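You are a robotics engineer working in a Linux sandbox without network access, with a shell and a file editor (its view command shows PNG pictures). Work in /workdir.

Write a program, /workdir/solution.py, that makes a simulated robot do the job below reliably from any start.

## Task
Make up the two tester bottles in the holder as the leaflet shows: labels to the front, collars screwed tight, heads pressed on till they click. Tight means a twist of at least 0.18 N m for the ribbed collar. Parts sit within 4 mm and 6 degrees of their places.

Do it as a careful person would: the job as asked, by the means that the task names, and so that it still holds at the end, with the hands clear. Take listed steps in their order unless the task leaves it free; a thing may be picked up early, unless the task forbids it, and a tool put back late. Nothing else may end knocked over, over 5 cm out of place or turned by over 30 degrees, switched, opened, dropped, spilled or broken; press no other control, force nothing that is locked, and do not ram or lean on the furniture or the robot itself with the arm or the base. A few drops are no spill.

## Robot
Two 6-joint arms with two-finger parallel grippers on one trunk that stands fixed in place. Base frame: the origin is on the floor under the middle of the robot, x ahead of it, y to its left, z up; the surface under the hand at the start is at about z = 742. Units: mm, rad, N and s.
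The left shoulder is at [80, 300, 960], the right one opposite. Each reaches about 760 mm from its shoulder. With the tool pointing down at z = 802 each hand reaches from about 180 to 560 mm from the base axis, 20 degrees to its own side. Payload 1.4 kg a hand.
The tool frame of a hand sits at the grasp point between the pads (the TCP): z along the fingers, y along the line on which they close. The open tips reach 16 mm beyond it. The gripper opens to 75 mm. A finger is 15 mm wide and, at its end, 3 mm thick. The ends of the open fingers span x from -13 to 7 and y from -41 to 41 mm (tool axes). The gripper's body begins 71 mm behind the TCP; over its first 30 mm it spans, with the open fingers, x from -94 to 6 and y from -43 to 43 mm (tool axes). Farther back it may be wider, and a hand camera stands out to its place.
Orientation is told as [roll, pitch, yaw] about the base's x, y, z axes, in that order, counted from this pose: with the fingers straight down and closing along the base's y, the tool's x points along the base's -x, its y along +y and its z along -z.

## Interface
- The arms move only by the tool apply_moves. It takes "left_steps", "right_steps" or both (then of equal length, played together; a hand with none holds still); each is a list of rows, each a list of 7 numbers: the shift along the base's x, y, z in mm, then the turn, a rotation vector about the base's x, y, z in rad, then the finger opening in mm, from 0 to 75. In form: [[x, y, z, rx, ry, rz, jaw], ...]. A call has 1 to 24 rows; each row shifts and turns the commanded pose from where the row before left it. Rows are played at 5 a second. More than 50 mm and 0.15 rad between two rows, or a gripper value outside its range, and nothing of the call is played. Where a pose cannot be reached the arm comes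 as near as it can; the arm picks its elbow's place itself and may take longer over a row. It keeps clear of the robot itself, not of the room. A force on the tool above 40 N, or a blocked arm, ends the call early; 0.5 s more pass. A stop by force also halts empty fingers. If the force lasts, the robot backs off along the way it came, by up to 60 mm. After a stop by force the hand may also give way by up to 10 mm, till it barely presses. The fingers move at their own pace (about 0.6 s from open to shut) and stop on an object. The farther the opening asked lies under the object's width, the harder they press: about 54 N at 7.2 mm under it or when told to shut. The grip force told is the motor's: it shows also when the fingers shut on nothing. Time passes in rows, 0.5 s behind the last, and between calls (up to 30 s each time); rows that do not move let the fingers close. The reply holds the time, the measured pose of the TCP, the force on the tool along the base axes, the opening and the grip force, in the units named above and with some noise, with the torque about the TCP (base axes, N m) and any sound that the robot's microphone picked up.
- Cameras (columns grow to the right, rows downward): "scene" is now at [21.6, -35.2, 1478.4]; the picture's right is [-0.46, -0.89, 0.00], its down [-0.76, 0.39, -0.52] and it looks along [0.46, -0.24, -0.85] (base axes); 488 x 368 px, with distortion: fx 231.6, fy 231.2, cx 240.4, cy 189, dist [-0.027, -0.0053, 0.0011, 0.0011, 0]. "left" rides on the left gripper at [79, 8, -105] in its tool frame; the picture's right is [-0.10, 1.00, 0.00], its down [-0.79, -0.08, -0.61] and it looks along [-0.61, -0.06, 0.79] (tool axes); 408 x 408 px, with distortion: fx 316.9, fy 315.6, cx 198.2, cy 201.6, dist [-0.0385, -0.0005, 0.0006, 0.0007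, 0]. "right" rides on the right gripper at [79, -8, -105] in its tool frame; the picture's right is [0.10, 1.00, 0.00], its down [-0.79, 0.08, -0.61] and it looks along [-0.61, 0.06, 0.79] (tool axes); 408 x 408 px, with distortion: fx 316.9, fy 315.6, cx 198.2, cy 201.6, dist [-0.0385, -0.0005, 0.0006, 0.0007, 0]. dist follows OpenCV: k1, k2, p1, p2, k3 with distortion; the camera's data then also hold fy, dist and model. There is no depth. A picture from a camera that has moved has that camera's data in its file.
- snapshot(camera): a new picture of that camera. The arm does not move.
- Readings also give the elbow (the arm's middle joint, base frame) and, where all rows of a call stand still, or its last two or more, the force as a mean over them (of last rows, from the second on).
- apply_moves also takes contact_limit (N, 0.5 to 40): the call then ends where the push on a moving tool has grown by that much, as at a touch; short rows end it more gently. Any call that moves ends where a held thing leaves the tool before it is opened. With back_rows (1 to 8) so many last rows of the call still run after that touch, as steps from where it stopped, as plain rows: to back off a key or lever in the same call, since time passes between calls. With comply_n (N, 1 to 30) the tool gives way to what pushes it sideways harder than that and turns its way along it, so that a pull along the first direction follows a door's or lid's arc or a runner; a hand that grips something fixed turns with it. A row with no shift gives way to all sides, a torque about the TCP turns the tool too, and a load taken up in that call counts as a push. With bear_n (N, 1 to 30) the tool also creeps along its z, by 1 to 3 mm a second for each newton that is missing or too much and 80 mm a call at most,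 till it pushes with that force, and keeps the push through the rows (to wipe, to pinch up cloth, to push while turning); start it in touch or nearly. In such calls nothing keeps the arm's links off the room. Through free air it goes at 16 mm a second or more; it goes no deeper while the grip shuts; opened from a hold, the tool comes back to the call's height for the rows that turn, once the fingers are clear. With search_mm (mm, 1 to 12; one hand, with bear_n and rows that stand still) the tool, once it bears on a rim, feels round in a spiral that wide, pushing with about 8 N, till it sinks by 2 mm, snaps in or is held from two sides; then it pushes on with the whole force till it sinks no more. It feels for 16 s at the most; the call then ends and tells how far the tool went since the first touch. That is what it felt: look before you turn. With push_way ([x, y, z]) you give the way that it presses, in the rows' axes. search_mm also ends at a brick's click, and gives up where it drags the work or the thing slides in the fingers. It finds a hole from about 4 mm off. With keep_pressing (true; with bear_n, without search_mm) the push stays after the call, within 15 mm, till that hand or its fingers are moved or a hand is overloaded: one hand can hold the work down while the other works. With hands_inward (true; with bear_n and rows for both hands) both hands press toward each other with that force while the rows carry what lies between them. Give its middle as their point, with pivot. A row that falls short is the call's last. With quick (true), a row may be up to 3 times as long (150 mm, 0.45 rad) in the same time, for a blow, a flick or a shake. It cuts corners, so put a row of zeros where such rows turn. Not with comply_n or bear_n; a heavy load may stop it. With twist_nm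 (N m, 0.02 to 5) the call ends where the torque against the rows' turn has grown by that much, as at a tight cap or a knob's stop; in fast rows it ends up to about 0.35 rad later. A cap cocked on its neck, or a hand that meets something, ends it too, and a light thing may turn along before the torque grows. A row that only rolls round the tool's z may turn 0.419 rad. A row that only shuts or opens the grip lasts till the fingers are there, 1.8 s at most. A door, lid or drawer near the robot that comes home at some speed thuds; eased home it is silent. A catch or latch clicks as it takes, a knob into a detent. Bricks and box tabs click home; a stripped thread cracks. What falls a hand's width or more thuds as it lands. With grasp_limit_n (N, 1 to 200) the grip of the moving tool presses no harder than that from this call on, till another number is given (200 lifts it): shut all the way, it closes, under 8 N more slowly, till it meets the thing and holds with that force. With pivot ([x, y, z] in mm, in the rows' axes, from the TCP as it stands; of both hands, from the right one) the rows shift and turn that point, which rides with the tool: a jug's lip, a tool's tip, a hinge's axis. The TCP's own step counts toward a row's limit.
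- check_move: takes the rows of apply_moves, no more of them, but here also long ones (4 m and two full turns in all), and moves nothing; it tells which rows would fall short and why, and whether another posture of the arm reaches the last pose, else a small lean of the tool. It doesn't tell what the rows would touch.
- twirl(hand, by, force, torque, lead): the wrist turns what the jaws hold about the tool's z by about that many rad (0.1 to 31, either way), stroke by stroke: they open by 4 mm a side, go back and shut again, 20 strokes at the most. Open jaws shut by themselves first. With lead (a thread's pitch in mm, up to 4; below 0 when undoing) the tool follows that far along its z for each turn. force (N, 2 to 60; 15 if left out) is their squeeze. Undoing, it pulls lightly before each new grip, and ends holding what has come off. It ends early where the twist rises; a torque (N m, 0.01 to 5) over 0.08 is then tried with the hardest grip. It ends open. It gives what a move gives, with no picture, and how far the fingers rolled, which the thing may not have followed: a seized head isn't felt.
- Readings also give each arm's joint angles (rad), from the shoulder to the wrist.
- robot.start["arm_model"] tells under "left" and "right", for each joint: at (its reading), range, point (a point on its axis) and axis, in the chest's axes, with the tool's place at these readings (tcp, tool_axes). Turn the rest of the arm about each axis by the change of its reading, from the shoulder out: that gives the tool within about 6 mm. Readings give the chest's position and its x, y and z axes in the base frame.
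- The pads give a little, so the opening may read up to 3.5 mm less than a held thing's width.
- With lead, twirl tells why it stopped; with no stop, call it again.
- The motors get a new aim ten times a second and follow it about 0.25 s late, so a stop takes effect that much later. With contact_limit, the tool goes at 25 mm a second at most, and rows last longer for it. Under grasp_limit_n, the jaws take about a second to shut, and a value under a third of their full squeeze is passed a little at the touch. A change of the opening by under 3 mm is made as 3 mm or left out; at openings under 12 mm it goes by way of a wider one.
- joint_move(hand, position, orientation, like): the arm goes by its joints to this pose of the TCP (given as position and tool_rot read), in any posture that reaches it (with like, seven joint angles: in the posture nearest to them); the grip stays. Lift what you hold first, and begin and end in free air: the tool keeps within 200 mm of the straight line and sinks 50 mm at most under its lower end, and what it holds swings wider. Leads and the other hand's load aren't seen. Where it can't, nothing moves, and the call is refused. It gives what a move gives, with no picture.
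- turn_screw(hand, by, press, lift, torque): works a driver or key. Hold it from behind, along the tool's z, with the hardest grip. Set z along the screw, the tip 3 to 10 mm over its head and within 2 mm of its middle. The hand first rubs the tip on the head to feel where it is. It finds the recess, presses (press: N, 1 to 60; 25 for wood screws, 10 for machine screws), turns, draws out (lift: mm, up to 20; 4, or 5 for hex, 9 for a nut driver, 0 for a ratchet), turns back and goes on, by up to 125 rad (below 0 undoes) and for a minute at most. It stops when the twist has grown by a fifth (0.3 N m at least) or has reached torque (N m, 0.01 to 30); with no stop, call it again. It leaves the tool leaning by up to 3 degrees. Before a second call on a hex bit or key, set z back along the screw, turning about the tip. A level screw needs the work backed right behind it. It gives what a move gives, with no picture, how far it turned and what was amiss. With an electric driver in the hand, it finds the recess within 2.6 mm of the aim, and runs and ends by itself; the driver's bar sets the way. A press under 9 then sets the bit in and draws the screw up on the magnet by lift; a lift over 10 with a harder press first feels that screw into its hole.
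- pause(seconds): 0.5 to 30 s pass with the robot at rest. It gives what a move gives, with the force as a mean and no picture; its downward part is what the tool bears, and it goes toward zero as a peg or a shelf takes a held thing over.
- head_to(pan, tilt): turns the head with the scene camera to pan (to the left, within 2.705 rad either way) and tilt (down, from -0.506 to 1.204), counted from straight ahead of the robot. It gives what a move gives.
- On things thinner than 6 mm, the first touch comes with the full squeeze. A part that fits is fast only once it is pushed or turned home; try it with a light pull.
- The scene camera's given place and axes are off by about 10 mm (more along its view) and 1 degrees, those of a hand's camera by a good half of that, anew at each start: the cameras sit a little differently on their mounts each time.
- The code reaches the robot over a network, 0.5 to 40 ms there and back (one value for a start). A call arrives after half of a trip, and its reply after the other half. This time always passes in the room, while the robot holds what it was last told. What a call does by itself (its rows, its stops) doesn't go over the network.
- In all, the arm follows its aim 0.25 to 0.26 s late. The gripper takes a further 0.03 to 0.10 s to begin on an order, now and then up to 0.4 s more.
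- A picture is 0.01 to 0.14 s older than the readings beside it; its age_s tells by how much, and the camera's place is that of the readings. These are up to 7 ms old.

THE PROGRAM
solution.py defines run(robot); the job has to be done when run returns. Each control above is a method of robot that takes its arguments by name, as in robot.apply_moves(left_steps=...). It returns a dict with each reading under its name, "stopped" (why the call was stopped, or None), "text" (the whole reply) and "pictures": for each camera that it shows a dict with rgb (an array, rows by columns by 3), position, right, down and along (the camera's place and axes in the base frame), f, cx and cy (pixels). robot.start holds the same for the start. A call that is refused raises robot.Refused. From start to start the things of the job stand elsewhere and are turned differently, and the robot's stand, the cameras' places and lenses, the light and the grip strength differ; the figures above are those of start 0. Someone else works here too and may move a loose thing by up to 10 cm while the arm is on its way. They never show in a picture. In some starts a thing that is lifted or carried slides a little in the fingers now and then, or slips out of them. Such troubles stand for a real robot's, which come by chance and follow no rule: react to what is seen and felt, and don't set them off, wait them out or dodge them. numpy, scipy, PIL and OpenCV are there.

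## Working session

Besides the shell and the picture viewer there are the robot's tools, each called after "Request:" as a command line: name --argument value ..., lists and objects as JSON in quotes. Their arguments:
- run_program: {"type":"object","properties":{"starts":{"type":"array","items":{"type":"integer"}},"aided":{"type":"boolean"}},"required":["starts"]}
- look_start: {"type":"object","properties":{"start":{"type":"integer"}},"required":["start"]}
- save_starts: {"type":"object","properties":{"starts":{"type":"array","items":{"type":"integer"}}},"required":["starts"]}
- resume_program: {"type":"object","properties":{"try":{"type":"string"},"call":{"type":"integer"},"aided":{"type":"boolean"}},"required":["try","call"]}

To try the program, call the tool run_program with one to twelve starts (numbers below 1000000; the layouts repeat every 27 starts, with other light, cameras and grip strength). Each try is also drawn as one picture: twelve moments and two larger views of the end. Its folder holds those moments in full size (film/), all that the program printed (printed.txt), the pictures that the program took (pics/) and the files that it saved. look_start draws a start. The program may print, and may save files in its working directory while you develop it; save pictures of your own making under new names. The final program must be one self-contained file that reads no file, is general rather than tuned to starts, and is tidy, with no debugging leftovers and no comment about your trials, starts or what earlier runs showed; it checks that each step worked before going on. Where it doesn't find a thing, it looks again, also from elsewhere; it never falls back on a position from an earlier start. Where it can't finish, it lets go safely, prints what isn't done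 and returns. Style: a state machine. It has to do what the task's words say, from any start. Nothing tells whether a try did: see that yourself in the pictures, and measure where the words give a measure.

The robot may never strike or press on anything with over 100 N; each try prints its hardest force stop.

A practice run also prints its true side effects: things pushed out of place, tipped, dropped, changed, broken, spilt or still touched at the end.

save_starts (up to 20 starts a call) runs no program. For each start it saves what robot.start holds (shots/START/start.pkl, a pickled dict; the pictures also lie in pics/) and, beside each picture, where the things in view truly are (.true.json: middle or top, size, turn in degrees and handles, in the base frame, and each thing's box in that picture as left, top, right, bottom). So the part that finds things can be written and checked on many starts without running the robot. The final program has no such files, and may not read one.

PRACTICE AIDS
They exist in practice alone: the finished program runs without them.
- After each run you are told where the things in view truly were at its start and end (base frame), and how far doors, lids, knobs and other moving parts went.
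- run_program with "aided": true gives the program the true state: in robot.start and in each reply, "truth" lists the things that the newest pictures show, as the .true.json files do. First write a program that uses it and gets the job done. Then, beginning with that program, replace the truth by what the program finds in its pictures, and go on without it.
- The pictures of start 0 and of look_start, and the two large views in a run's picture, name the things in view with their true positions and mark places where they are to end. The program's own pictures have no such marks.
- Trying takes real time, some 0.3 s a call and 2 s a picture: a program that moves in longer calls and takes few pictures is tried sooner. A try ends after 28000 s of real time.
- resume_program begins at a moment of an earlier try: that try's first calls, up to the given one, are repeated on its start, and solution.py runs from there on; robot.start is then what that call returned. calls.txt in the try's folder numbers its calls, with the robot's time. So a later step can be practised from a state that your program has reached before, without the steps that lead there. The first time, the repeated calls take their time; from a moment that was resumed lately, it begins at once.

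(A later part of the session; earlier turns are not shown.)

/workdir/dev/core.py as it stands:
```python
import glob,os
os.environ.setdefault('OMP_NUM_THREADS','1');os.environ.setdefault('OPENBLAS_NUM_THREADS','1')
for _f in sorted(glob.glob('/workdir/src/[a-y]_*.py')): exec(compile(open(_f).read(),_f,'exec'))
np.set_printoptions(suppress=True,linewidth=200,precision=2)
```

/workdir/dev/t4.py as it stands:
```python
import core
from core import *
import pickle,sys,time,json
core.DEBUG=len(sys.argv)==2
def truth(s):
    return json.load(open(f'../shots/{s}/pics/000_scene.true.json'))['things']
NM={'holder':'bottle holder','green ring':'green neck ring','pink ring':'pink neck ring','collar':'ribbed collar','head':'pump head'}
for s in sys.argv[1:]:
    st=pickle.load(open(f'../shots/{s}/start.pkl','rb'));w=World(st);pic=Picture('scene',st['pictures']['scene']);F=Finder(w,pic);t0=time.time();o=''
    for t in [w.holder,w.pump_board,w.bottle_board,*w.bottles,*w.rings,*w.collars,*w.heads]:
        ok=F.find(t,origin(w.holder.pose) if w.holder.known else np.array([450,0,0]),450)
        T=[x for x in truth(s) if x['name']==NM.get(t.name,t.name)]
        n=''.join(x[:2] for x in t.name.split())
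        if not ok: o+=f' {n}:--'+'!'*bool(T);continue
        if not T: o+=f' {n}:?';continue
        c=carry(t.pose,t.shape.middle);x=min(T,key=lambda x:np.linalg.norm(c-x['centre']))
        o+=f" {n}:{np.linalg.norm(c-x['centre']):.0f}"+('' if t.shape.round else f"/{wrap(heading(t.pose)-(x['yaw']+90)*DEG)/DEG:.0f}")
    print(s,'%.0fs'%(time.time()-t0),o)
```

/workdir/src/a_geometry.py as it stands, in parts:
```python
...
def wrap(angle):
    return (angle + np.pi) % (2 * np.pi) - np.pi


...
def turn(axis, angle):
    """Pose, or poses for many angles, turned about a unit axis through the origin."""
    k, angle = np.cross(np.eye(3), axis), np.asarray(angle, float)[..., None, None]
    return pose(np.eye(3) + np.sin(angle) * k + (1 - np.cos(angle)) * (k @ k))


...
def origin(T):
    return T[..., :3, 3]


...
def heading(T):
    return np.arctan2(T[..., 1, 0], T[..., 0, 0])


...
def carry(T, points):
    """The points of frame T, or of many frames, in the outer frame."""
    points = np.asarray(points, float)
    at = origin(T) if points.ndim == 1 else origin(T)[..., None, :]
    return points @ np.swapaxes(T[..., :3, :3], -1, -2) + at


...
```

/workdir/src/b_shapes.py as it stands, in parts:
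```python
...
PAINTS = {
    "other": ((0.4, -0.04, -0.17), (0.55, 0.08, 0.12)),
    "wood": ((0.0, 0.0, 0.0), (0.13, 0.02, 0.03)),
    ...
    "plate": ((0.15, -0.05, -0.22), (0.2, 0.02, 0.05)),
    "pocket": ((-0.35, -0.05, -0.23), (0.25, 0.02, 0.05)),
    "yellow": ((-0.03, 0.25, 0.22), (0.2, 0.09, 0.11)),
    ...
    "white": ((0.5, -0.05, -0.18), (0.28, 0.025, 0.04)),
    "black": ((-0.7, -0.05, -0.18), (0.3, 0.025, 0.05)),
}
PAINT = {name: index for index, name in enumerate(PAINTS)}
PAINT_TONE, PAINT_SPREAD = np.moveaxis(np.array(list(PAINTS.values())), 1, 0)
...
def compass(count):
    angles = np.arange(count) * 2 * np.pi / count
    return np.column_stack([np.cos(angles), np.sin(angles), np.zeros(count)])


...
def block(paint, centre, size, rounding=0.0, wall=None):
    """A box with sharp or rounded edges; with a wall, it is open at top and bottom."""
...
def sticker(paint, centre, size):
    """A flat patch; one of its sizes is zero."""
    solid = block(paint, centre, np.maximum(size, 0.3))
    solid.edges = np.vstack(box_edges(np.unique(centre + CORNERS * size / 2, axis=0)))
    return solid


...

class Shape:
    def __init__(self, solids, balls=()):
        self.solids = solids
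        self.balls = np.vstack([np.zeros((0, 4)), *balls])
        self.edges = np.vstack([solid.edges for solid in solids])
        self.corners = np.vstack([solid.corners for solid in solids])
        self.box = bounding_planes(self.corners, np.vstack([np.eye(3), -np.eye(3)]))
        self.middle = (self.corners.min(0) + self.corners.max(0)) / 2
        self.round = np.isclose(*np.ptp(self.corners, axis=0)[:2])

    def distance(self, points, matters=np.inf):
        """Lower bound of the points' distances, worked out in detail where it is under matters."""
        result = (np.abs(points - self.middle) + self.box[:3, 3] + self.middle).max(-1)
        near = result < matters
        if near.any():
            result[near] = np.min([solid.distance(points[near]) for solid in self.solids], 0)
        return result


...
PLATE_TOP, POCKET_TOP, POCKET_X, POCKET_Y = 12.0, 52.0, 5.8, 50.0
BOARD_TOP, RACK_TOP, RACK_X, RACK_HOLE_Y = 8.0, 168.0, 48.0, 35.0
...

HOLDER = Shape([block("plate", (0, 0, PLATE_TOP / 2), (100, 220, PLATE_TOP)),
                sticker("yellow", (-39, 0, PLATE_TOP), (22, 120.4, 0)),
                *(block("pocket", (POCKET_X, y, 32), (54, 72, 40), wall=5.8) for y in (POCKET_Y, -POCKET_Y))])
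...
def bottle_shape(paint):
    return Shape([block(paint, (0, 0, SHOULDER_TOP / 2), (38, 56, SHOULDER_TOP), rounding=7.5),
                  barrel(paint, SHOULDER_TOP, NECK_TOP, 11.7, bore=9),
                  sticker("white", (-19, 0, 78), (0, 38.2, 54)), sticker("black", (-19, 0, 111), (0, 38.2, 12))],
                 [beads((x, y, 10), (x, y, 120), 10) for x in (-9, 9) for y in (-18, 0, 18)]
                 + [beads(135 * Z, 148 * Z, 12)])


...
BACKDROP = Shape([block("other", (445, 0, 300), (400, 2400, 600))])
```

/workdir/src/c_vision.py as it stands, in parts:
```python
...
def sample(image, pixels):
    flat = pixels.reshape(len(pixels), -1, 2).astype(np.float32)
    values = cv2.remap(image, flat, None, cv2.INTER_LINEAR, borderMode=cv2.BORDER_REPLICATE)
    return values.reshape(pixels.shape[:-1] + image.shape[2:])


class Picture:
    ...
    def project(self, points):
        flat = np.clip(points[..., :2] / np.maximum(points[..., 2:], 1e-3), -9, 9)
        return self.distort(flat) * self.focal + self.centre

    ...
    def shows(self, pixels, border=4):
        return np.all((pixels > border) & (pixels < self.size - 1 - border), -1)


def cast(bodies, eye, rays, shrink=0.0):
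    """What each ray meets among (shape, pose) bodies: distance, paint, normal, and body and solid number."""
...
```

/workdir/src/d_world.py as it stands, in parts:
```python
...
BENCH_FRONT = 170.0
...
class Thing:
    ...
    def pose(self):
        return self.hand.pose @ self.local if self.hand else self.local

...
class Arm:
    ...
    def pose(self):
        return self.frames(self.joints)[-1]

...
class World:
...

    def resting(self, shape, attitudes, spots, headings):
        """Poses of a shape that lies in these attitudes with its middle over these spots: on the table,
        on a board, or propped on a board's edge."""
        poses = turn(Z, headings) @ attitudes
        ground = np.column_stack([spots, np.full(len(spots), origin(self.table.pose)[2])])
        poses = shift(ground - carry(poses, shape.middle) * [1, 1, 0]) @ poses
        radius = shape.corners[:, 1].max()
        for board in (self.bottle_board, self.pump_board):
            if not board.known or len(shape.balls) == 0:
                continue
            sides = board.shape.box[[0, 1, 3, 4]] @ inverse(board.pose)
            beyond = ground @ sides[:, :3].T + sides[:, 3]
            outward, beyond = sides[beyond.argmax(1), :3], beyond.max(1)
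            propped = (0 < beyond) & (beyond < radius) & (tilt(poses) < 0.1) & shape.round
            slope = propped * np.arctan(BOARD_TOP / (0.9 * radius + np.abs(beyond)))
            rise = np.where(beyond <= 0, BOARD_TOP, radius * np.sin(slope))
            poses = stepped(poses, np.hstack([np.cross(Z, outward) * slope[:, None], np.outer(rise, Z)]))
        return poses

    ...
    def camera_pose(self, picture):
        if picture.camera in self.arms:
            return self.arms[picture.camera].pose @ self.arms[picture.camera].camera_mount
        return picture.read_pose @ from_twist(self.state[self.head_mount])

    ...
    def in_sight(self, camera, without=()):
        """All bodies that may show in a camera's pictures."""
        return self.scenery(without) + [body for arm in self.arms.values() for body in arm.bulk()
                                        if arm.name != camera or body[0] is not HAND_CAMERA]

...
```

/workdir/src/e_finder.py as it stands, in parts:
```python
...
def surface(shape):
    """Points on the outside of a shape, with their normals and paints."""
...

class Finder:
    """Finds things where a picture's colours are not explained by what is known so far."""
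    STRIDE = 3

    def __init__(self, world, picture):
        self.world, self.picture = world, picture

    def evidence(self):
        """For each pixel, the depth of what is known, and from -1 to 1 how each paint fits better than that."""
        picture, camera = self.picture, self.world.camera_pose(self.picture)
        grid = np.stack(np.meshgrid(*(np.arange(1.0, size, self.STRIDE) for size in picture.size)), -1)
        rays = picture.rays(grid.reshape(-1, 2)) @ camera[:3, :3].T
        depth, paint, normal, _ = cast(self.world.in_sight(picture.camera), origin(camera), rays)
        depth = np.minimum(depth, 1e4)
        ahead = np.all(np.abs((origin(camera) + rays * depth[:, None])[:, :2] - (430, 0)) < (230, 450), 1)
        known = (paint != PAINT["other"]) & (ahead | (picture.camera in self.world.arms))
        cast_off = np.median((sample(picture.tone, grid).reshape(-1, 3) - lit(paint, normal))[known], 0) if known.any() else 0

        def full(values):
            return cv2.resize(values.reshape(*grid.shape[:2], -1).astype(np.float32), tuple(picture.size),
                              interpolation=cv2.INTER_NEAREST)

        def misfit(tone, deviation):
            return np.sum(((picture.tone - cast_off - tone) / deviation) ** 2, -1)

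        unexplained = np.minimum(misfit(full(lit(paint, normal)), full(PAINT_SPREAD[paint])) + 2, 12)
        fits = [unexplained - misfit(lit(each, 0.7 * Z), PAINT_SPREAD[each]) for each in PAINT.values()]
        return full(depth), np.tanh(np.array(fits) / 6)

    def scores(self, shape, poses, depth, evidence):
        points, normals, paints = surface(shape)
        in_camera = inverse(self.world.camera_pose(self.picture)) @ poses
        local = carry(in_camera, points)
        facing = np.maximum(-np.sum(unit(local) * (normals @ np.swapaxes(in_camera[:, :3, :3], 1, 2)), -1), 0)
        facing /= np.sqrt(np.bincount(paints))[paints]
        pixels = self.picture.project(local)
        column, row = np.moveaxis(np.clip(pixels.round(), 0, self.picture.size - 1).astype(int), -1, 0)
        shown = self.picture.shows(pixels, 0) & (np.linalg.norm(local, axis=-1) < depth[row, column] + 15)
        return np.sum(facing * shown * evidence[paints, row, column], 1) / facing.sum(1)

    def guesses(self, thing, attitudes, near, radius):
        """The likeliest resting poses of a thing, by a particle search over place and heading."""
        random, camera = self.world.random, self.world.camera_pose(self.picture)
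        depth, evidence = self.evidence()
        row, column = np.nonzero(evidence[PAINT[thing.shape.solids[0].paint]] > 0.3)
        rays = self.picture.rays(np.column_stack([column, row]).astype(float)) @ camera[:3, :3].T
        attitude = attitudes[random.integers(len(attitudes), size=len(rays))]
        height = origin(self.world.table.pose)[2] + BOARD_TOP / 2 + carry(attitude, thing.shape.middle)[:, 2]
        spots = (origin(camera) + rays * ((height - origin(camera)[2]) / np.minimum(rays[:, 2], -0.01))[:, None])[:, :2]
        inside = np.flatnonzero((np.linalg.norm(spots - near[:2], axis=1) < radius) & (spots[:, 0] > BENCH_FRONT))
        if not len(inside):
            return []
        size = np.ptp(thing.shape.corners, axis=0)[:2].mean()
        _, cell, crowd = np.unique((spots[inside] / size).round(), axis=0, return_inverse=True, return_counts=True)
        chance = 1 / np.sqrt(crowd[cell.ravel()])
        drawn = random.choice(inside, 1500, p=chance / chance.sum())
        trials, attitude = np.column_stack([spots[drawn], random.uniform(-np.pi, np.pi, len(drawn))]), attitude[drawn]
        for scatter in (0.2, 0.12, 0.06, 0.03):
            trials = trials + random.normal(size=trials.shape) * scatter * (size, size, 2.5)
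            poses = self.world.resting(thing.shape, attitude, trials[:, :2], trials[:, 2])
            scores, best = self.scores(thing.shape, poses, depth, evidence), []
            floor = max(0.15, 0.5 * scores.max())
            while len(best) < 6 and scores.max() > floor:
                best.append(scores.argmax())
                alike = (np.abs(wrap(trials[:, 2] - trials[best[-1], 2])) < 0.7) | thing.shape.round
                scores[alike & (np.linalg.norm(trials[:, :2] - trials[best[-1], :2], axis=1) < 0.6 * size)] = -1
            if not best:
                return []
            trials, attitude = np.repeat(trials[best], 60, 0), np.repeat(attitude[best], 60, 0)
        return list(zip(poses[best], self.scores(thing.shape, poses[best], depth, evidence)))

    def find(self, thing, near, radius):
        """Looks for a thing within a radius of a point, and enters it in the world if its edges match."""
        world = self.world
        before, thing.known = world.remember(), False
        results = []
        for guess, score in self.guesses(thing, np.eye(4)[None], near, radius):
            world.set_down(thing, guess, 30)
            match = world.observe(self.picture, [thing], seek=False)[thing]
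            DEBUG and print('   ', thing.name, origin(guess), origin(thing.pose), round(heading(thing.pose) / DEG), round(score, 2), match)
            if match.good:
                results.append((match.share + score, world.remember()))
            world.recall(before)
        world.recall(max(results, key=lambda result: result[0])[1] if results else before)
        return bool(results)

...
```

View /tmp/m.png

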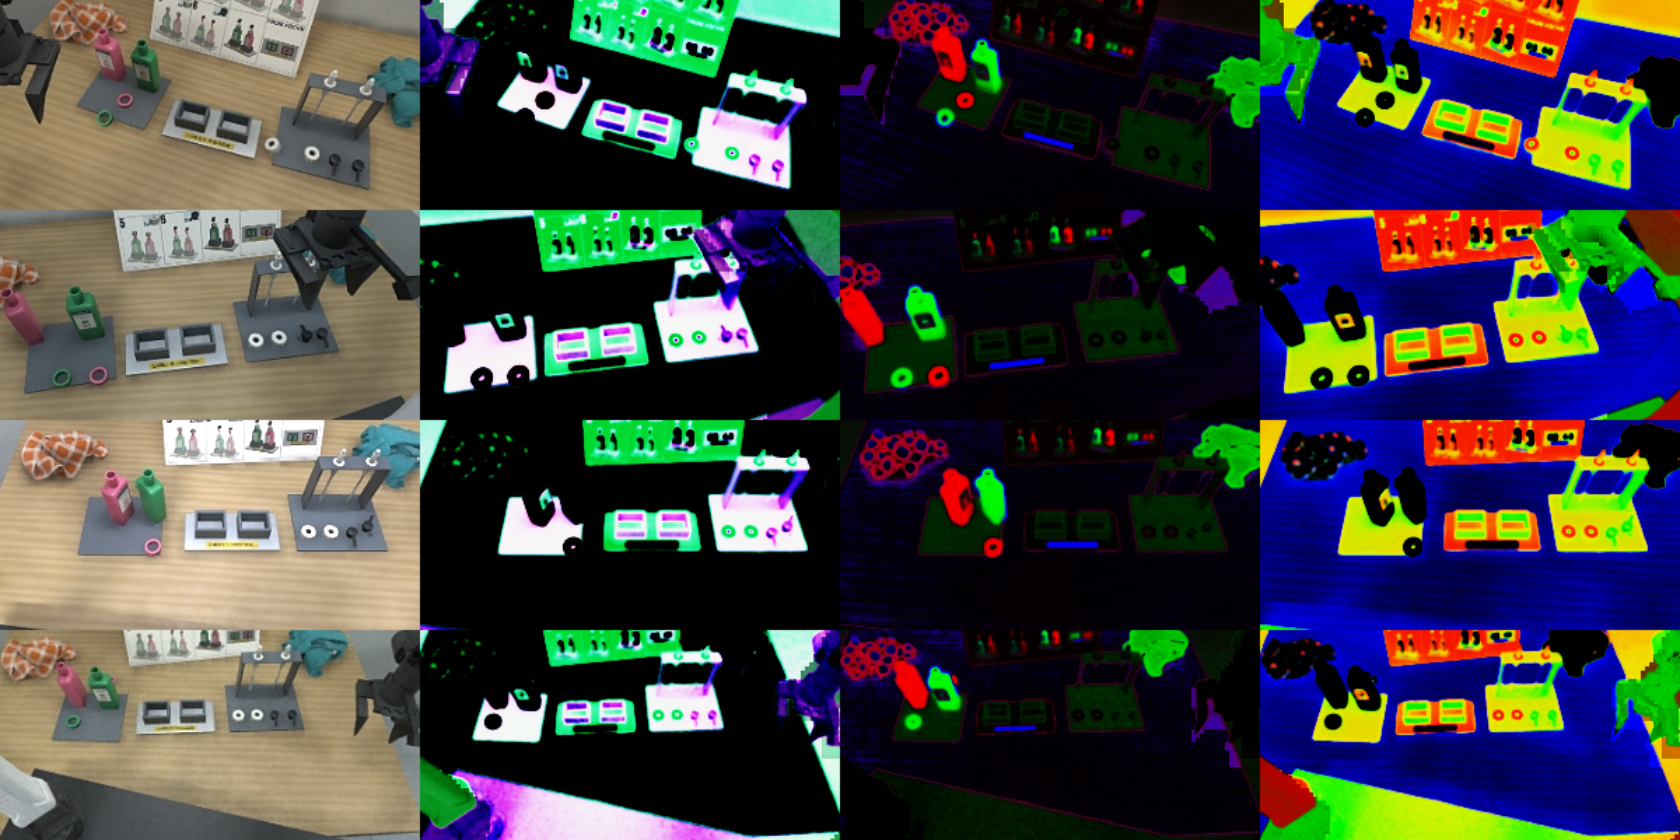

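```bash
cd /workdir; python3 - <<'EOF'
p='/workdir/src/b_shapes.py';s=open(p).read()
s=s.replace('''sticker("white", (-19, 0, 78), (0, 38.2, 54)), sticker("black", (-19, 0, 111), (0, 38.2, 12))''','''sticker("label", (-19, 0, 78), (0, 38.2, 54)), sticker("band", (-19, 0, 111), (0, 38.2, 12))''')
s=s.replace('''    "black": (''','''    "label": ((0.3, -0.05, -0.18), (0.35, 0.05, 0.05)),
    "band": ((-0.4, -0.05, -0.18), (0.35, 0.08, 0.06)),
    "black": (''')
s=s.replace('''HOLDER = Shape([block("plate", (0, 0, PLATE_TOP / 2), (100, 220, PLATE_TOP)),
                sticker("yellow", (-39, 0, PLATE_TOP), (22, 120.4, 0)),''','''HOLDER = Shape([sticker("yellow", (-39, 0, PLATE_TOP), (22, 120.4, 0)),
                block("plate", (0, 0, PLATE_TOP / 2), (100, 220, PLATE_TOP)),''')
s=s.replace('''class Shape:
''','''class Shape:
    """Some solids, the first of which has the paint that the thing is best told by."""

''')
open(p,'w').write(s)
p='/workdir/src/e_finder.py';s=open(p).read()
a=s.index('class Finder');b=s.index('    def find(')
s=s[:a]+'''class Finder:
    """Finds things where a picture's colours are not explained by what is known so far."""
    STRIDE = 3

    def __init__(self, world, picture):
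        self.world, self.picture = world, picture
        self.depth = self.tone = self.rival = None

    def explain(self):
        """Works out for each pixel the depth of what is known, and the misfit that a new thing has to beat."""
        picture, camera = self.picture, self.world.camera_pose(self.picture)
        grid = np.stack(np.meshgrid(*(np.arange(1.0, size, self.STRIDE) for size in picture.size)), -1)
        rays = picture.rays(grid.reshape(-1, 2)) @ camera[:3, :3].T
        depth, paint, normal, _ = cast(self.world.in_sight(picture.camera), origin(camera), rays)
        depth = np.minimum(depth, 1e4)
        ahead = np.all(np.abs((origin(camera) + rays * depth[:, None])[:, :2] - (430, 0)) < (230, 500), 1)
        known = ahead & (paint != PAINT["other"])
        offsets = sample(picture.tone, grid).reshape(-1, 3) - lit(paint, normal)
        self.tone = picture.tone - np.median(offsets[known] if known.any() else offsets, 0)

        def full(values):
            return cv2.resize(values.reshape(*grid.shape[:2], -1).astype(np.float32), tuple(picture.size),
                              interpolation=cv2.INTER_NEAREST)

        as_known = np.sum(((self.tone - full(lit(paint, normal))) / full(PAINT_SPREAD[paint])) ** 2, -1)
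        as_any = np.min([misfit(self.tone, each, 0.7 * Z) for name, each in PAINT.items() if name != "other"], 0)
        self.depth, self.rival = full(depth), np.minimum(np.minimum(as_known, as_any + 6), 12)

    def scores(self, shape, poses):
        """For each pose, how far a shape's paints show inside its outline and not around it; 1 at best."""
        points, normals, paints = surface(shape)
        camera = self.world.camera_pose(self.picture)
        sight, normals = carry(poses, points) - origin(camera), normals @ np.swapaxes(poses[:, :3, :3], 1, 2)
        pixels, reach = self.picture.project(sight @ camera[:3, :3]), np.linalg.norm(sight, axis=-1)

        def evidence(at, paint, normal, distance):
            column, row = np.moveaxis(np.clip(at.round(), 0, self.picture.size - 1).astype(int), -1, 0)
            shown = self.picture.shows(at, 0) & (distance < self.depth[row, column] + 15)
            return shown * np.tanh((self.rival[row, column] - misfit(self.tone[row, column], paint, normal)) / 3)

        facing = np.maximum(-np.sum(sight * normals, -1), 0) / np.sqrt(np.bincount(paints))[paints]
        inside = np.sum(facing * evidence(pixels, paints, normals, reach), 1) / facing.sum(1)
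        ways = compass(16)[:, :2]
        outermost = np.take_along_axis(pixels, (pixels @ ways.T).argmax(1)[..., None], 1)
        outermost = np.hstack([outermost, (outermost + np.roll(outermost, 1, 1)) / 2])
        around = outermost + np.vstack([ways, ways]) * (2 + 6 * self.picture.focal[0] / reach.mean(1))[:, None, None]
        return inside - np.maximum(evidence(around, shape.paint, 0.7 * Z, 0), 0).mean(1)

    def guesses(self, shape, attitudes, near, radius):
        """The likeliest resting poses of a shape, by a particle search over place and heading."""
        random, camera = self.world.random, self.world.camera_pose(self.picture)
        row, column = np.nonzero(self.rival - misfit(self.tone, shape.paint, 0.7 * Z) > 2)
        rays = self.picture.rays(np.column_stack([column, row]).astype(float)) @ camera[:3, :3].T
        attitude, headings = attitudes[random.integers(len(attitudes), size=len(rays))], random.uniform(0, 2 * np.pi, len(rays))
        key, middle = np.moveaxis(carry(turn(Z, headings) @ attitude, [shape.solids[0].corners.mean(0), shape.middle]), 1, 0)
        drop = origin(self.world.table.pose)[2] + BOARD_TOP / 2 + key[:, 2] - origin(camera)[2]
        spots = (origin(camera) + rays * (drop / np.minimum(rays[:, 2], -0.01))[:, None] + middle - key)[:, :2]
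        inside = np.flatnonzero((np.linalg.norm(spots - near[:2], axis=1) < radius) & self.world.on_bench(spots))
        if not len(inside):
            return []
        size = np.ptp(shape.corners, axis=0)[:2].min()
        _, cell, crowd = np.unique((spots[inside] / size).round(), axis=0, return_inverse=True, return_counts=True)
        chance = 1 / np.sqrt(crowd[cell.ravel()])
        drawn = random.choice(inside, 1000, p=chance / chance.sum())
        trials, attitude = np.column_stack([spots, headings])[drawn], attitude[drawn]
        for scatter, kept in ((0.15, 20), (0.15, 10), (0.08, 6), (0.04, 4), (0.02, 4)):
            trials = trials + random.normal(size=trials.shape) * scatter * (size, size, 2.5)
            poses = self.world.resting(shape, attitude, trials[:, :2], trials[:, 2])
            scores, best = self.scores(shape, poses), []
            left = np.where(scores > scores.max() - 0.1 - 3 * scatter, scores, -np.inf)
            while len(best) < kept and np.isfinite(left.max()):
                best.append(left.argmax())
                alike = (np.abs(wrap(trials[:, 2] - trials[best[-1], 2])) < 0.6) | shape.round
                left[alike & (np.linalg.norm(trials[:, :2] - trials[best[-1], :2], axis=1) < 0.7 * size)] = -np.inf
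            trials, attitude = np.repeat(trials[best], 40, 0), np.repeat(attitude[best], 40, 0)
        return [(poses[index], scores[index]) for index in best if scores[index] > 0.15]

'''+s[b:]
s=s.replace('''        results = []
        for guess, score in self.guesses(thing,''','''        results = []
        self.explain()
        for guess, score in self.guesses(thing.shape,''')
s=s.replace('''class Finder:''','''def misfit(tone, paint, normal):
    return np.sum(((tone - lit(paint, normal)) / PAINT_SPREAD[paint]) ** 2, -1)


class Finder:''')
open(p,'w').write(s)
p='/workdir/src/b_shapes.py';s=open(p).read()
s=s.replace('''        self.solids = solids
''','''        self.solids, self.paint = solids, PAINT[solids[0].paint]
''');open(p,'w').write(s)
p='/workdir/src/d_world.py';s=open(p).read()
s=s.replace('''    def resting(self''','''    def on_bench(self, spots):
        """Whether spots lie on the clear part of the bench, between the robot and the leaflet."""
        behind = (spots - origin(self.holder.pose)[:2]) @ self.holder.pose[:2, 0] * self.holder.known
        return (spots[..., 0] > BENCH_FRONT) & (behind < BACKDROP.corners[:, 0].min() - 20)

    def resting(self''');open(p,'w').write(s)
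EOF
cd dev; python3 t4.py 1; sed -i 's/if t is None: t=w.add(.*/if t is None: t=[x for x in w.things if x.name==n.replace(" neck","").replace("ribbed ","").replace("pump h","h") and all(x is not y for y,_ in P)][0]/' t3.py; python3 t3.py ../runs/005_start{18,9} | tail -16
```

```text
    holder [465.66  -5.35 742.  ] [462.29  -4.97 745.38] -13 0.5 Match(due=287, share=0.7784516719583828)
    pump board [ 432.2  -263.44  745.38] [ 430.24 -257.6   745.15] -13 0.55 Match(due=252, share=0.8258837601680009)
    pump board [ 432.36 -256.29  745.38] [ 414.16 -238.55  739.96] 166 0.55 Match(due=233, share=0.6428412848873157)
    pump board [100.01  -7.   745.38] [100.01  -7.   745.38] 178 0.43 Match(due=100, share=0.30222271273840307)
    pump board [ 88.37  37.13 745.38] [ 88.37  37.13 745.38] -2 0.41 Match(due=182, share=0.30802612765487214)
    bottle board [105.43  85.68 745.14] [105.43  85.68 745.14] -1 0.52 Match(due=71, share=0.3808575854022609)
    bottle board [ 97.05 132.   745.14] [ 97.05 132.   745.14] -179 0.47 Match(due=71, share=0.36028232432248447)
    bottle board [ 82.33  86.05 745.14] [ 82.33  86.05 745.14] 94 0.45 Match(due=66, share=0.3340634275770164)
    bottle board [ 97.16  48.85 745.14] [ 97.16  48.85 745.14] -102 0.43 Match(due=69, share=0.20997596247418376)
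    green bottle [581.29 168.59 745.14] [582.34 166.43 745.38] -19 0.86 Match(due=78, share=0.8108908250765163)
    pink bottle [616.83 263.34 745.37] [616.12 262.24 745.68] -20 0.81 Match(due=76, share=0.7942938827091778)
    pink bottle [616.05 260.   745.37] [615.36 261.93 745.31] -104 0.75 Match(due=49, share=0.649452134530862)
    pink bottle [617.12 266.41 745.37] [616.17 262.82 745.32] -110 0.67 Match(due=49, share=0.6286324912190815)
    green ring [478.75 258.55 745.68] [478.75 258.55 745.68] 13 0.8 Match(due=33, share=0.5091301431422004)
    pink ring [530.71 219.06 745.68] [534.33 220.79 745.72] 21 0.96 Match(due=33, share=0.6262728157221203)
    collar [ 418.68 -144.89  752.65] [ 418.06 -145.6   751.97] -38 0.91 Match(due=30, share=0.8635954927875769)
    collar [ 401.7  -224.15  753.72] [ 400.29 -224.78  753.68] -1 0.84 Match(due=29, share=0.7521728437454646)
    collar [ 401.33 -225.25  753.7 ] [ 400.54 -224.88  753.63] 164 0.86 Match(due=32, share=0.7661580708123934)
    head [ 392.16 -275.15  753.64] [ 388.94 -273.58  753.58] -13 0.72 Match(due=24, share=0.9023073265692675)
    head [ 381.87 -323.97  753.64] [ 377.39 -321.78  753.57] -14 0.65 Match(due=24, share=0.9707064516986952)
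    head [ 377.23 -321.59  753.64] [ 376.5  -321.71  753.64] 123 0.59 Match(due=24, share=0.8035080470083084)
    head [ 388.73 -274.47  753.64] [ 388.26 -273.35  753.62] -61 0.58 Match(due=24, share=0.6727468855527686)
    head [ 381.98 -323.96  753.58] [ 377.54 -321.81  753.53] -14 0.64 Match(due=24, share=0.9711090872608562)
    head [ 376.3  -321.12  753.58] [ 377.   -321.79  753.59] 114 0.58 Match(due=24, share=0.783359932141865)
    head [ 478.78 -322.51  753.58] [ 478.78 -322.51  753.58] 8 0.57 Match(due=24, share=0.5142729270528473)
    head [ 378.9  -324.42  753.58] [ 377.4  -321.55  753.59] -102 0.49 Match(due=22, share=0.7731028597531907)
1 4s  ho:5/-1 pubo:13/-1 bobo:--! grbo:11/-2 pibo:12/-3 grri:--! piri:14 co:7 co:10 he:11/-1 he:11/-2
[-0.47  0.34  0.   -0.8  -1.7  -0.06] [0.   0.01 0.01 0.11 0.35 0.  ] [-0.23 -1.07 -0.07 -3.81 -1.53  0.75] [-0.11  0.28 -0.19  1.99 -5.45 -2.36]
[ 0.64 -0.12 -1.37 -1.09  0.05  0.63]
[ 0.04  0.69 -0.59  3.01 -0.33  3.1 ] [ 0.   -0.01  0.01 -0.3   0.08  0.  ] [ 0.12 -0.84  0.01  8.42  4.1   1.38] [-0.09  0.17  0.26  6.01  1.49 15.37]
[ 0.17  0.66 -0.47 -1.87  0.22 -2.56] [ 0.    0.02 -0.03  0.14  0.2   0.  ] [ -0.11  -1.16  -0.   -11.41  -0.47   2.83] [-0.24 -0.    0.05 -3.15 -1.01  1.17]
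other 18085 [ 0.74 -0.05 -0.17 -0.  ] [0.29 0.03 0.08 0.  ] -0.36
wood 19395 [0. 0. 0. 1.] [0.11 0.01 0.01 0.  ] -0.08
board 17664 [-0.21 -0.06 -0.25  1.  ] [0.14 0.01 0.03 0.39] -0.19
plate 15619 [ 0.12 -0.05 -0.21  1.  ] [0.17 0.02 0.08 0.39] -0.12
pocket 17031 [-0.22 -0.05 -0.23 -0.  ] [0.2  0.02 0.05 0.39] 0.04
yellow 11571 [-0.01  0.24  0.21  1.  ] [0.18 0.1  0.12 0.  ] -0.0
green 12435 [-0.19  0.45 -0.31  0.  ] [0.2  0.07 0.05 0.  ] -0.01
pink 5869 [ 0.02 -0.43  0.01  0.  ] [0.22 0.05 0.03 0.39] 0.07
white 5758 [ 0.42 -0.05 -0.17  0.  ] [0.2  0.02 0.02 0.39] 0.15
label 3227 [ 0.6  -0.04 -0.15  0.  ] [0.18 0.05 0.03 0.  ] -1.38
band 383 [-0.13  0.02 -0.25  0.  ] [0.3  0.09 0.05 0.  ] -0.8
black 19290 [-0.45 -0.05 -0.15 -0.22] [0.45 0.01 0.04 0.22] -0.42
```

```bash
cd /workdir; python3 - <<'EOF'
p='/workdir/src/b_shapes.py';s=open(p).read()
s=s.replace('"label": ((0.3, -0.05, -0.18), (0.35, 0.05, 0.05))','"label": ((0.55, -0.04, -0.16), (0.28, 0.06, 0.05))')
s=s.replace('"band": ((-0.4, -0.05, -0.18), (0.35, 0.08, 0.06))','"band": ((-0.2, -0.04, -0.2), (0.3, 0.12, 0.07))')
s=s.replace('"pocket": ((-0.35,','"pocket": ((-0.27,').replace('"other": ((0.4,','"other": ((0.5,')
open(p,'w').write(s)
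p='/workdir/src/e_finder.py';s=open(p).read()
s=s.replace('''        inside = np.flatnonzero((np.linalg.norm(spots - near[:2], axis=1) < radius) & self.world.on_bench(spots))
''','''
        def allowed(places):
            return (np.linalg.norm(places - near[:2], axis=1) < radius) & self.world.on_bench(places)

        inside = np.flatnonzero(allowed(spots))
''')
s=s.replace('scores, best = self.scores(shape, poses), []','scores, best = self.scores(shape, poses) - ~allowed(trials[:, :2]), []')
s=s.replace('''            if match.good:
''','''            if match.share + score > 1.05:
''')
open(p,'w').write(s)
EOF
cd dev; sed -i 's/w.holder,w.pump_board,w.bottle_board,\*w.bottles/w.holder,w.pump_board,*w.bottles,w.bottle_board/' t4.py; (python3 t4.py {0..13} > /tmp/a & python3 t4.py {14..27} > /tmp/b; wait; cat /tmp/a /tmp/b)
```

```text
0 4s  ho:5/0 pubo:6/-0 grbo:14/-1 pibo:15/0 bobo:5/1 grri:6 piri:7 co:6 co:5 he:25/121 he:22/-84
1 3s  ho:5/-1 pubo:12/-1 grbo:11/-2 pibo:13/-3 bobo:3/-1 grri:3 piri:5 co:7 co:9 he:11/-2 he:10/-1
2 3s  ho:11/-1 pubo:15/-1 grbo:3/0 pibo:5/3 bobo:9/180 grri:8 piri:8 co:12 co:12 he:13/-1 he:21/77
3 4s  ho:5/0 pubo:3/-1 grbo:16/1 pibo:18/1 bobo:8/-180 grri:9 piri:9 co:6 co:6 he:17/-76 he:--!
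4 4s  ho:1/-0 pubo:6/-1 grbo:11/-0 pibo:13/0 bobo:2/0 grri:--! piri:8 co:1 co:2 he:3/0 he:19/117
5 4s  ho:17/0 pubo:16/1 grbo:25/1 pibo:26/1 bobo:14/1 grri:-- piri:17 co:18 co:19 he:19/-1 he:40/129
6 4s  ho:? pubo:17/1 grbo:25/1 pibo:27/2 bobo:15/2 grri:13 piri:19 co:17 co:17 he:18/1 he:18/-0
7 4s  ho:7/0 pubo:7/0 grbo:6/1 pibo:8/-0 bobo:8/180 grri:9 piri:8 co:8 co:8 he:8/-1 he:7/-2
8 4s  ho:11/1 pubo:13/1 grbo:14/1 pibo:15/1 bobo:20/-179 grri:--! piri:16 co:12 co:11 he:18/-86 he:11/1
9 4s  ho:? pubo:2/-2 grbo:17/-1 pibo:19/-0 bobo:10/-1 grri:12 piri:10 co:5 co:4 he:11/-50 he:3/-1
10 4s  ho:? pubo:14/-1 grbo:26/-2 pibo:29/1 bobo:14/180 grri:14 piri:194 co:15 co:15 he:13/-2 he:623/-118
11 4s  ho:? pubo:17/1 grbo:16/2 pibo:18/2 bobo:15/-179 grri:-- piri:15 co:17 co:18 he:20/1 he:28/105
12 4s  ho:21/-2 pubo:17/-2 grbo:--! pibo:--! bobo:18/-2 grri:--! piri:17 co:17 co:17 he:573/21 he:4/-88
13 4s  ho:18/1 pubo:11/1 grbo:--! pibo:--! bobo:7/-0 grri:8 piri:14 co:10 co:11 he:--! he:--!
14 4s  ho:? pubo:10/-0 grbo:17/2 pibo:20/2 bobo:8/1 grri:10 piri:15 co:10 co:10 he:10/1 he:10/-1
15 4s  ho:? pubo:12/1 grbo:19/2 pibo:20/1 bobo:8/1 grri:8 piri:14 co:13 co:13 he:14/1 he:13/0
16 3s  ho:24/0 pubo:15/-1 grbo:19/1 pibo:20/-1 bobo:14/-0 grri:15 piri:17 co:18 co:19 he:--! he:--!
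17 4s  ho:23/1 pubo:18/0 grbo:23/2 pibo:24/0 bobo:19/1 grri:--! piri:20 co:19 co:19 he:40/-14 he:74/149
18 4s  ho:5/1 pubo:12/-0 grbo:21/0 pibo:21/156 bobo:13/2 grri:--! piri:19 co:12 co:14 he:8/37 he:24/126
19 4s  ho:? pubo:-- grbo:31/-1 pibo:32/177 bobo:20/1 grri:--! piri:19 co:24 co:24 he:212/21 he:248/109
20 4s  ho:12/-2 pubo:16/-2 grbo:13/-2 pibo:20/176 bobo:12/179 grri:11 piri:9 co:13 co:13 he:14/-1 he:15/-1
21 4s  ho:16/-0 pubo:8/-1 grbo:20/-81 pibo:85/-173 bobo:--! grri:--! piri:22 co:9 co:9 he:7/-1 he:106/-36
22 4s  ho:6/0 pubo:7/0 grbo:16/-0 pibo:16/4 bobo:--! grri:13 piri:16 co:5 co:4 he:--! he:--!
23 4s  ho:10/0 pubo:11/0 grbo:11/7 pibo:--! bobo:12/-180 grri:14 piri:15 co:10 co:11 he:11/1 he:23/143
24 4s  ho:10/1 pubo:? grbo:14/1 pibo:16/179 bobo:9/2 grri:9 piri:9 co:15 co:14 he:15/-0 he:18/0
25 4s  ho:17/-1 pubo:--! grbo:22/-1 pibo:23/-1 bobo:506/-174 grri:21 piri:20 co:15 co:15 he:92/-26 he:227/-40
26 4s  ho:23/-0 pubo:15/-0 grbo:27/1 pibo:29/-1 bobo:19/-0 grri:--! piri:25 co:18 co:18 he:109/-31 he:14/136
27 4s  ho:8/0 pubo:11/1 grbo:13/1 pibo:15/-0 bobo:8/1 grri:--! piri:11 co:10 co:11 he:142/-92 he:10/-1
```

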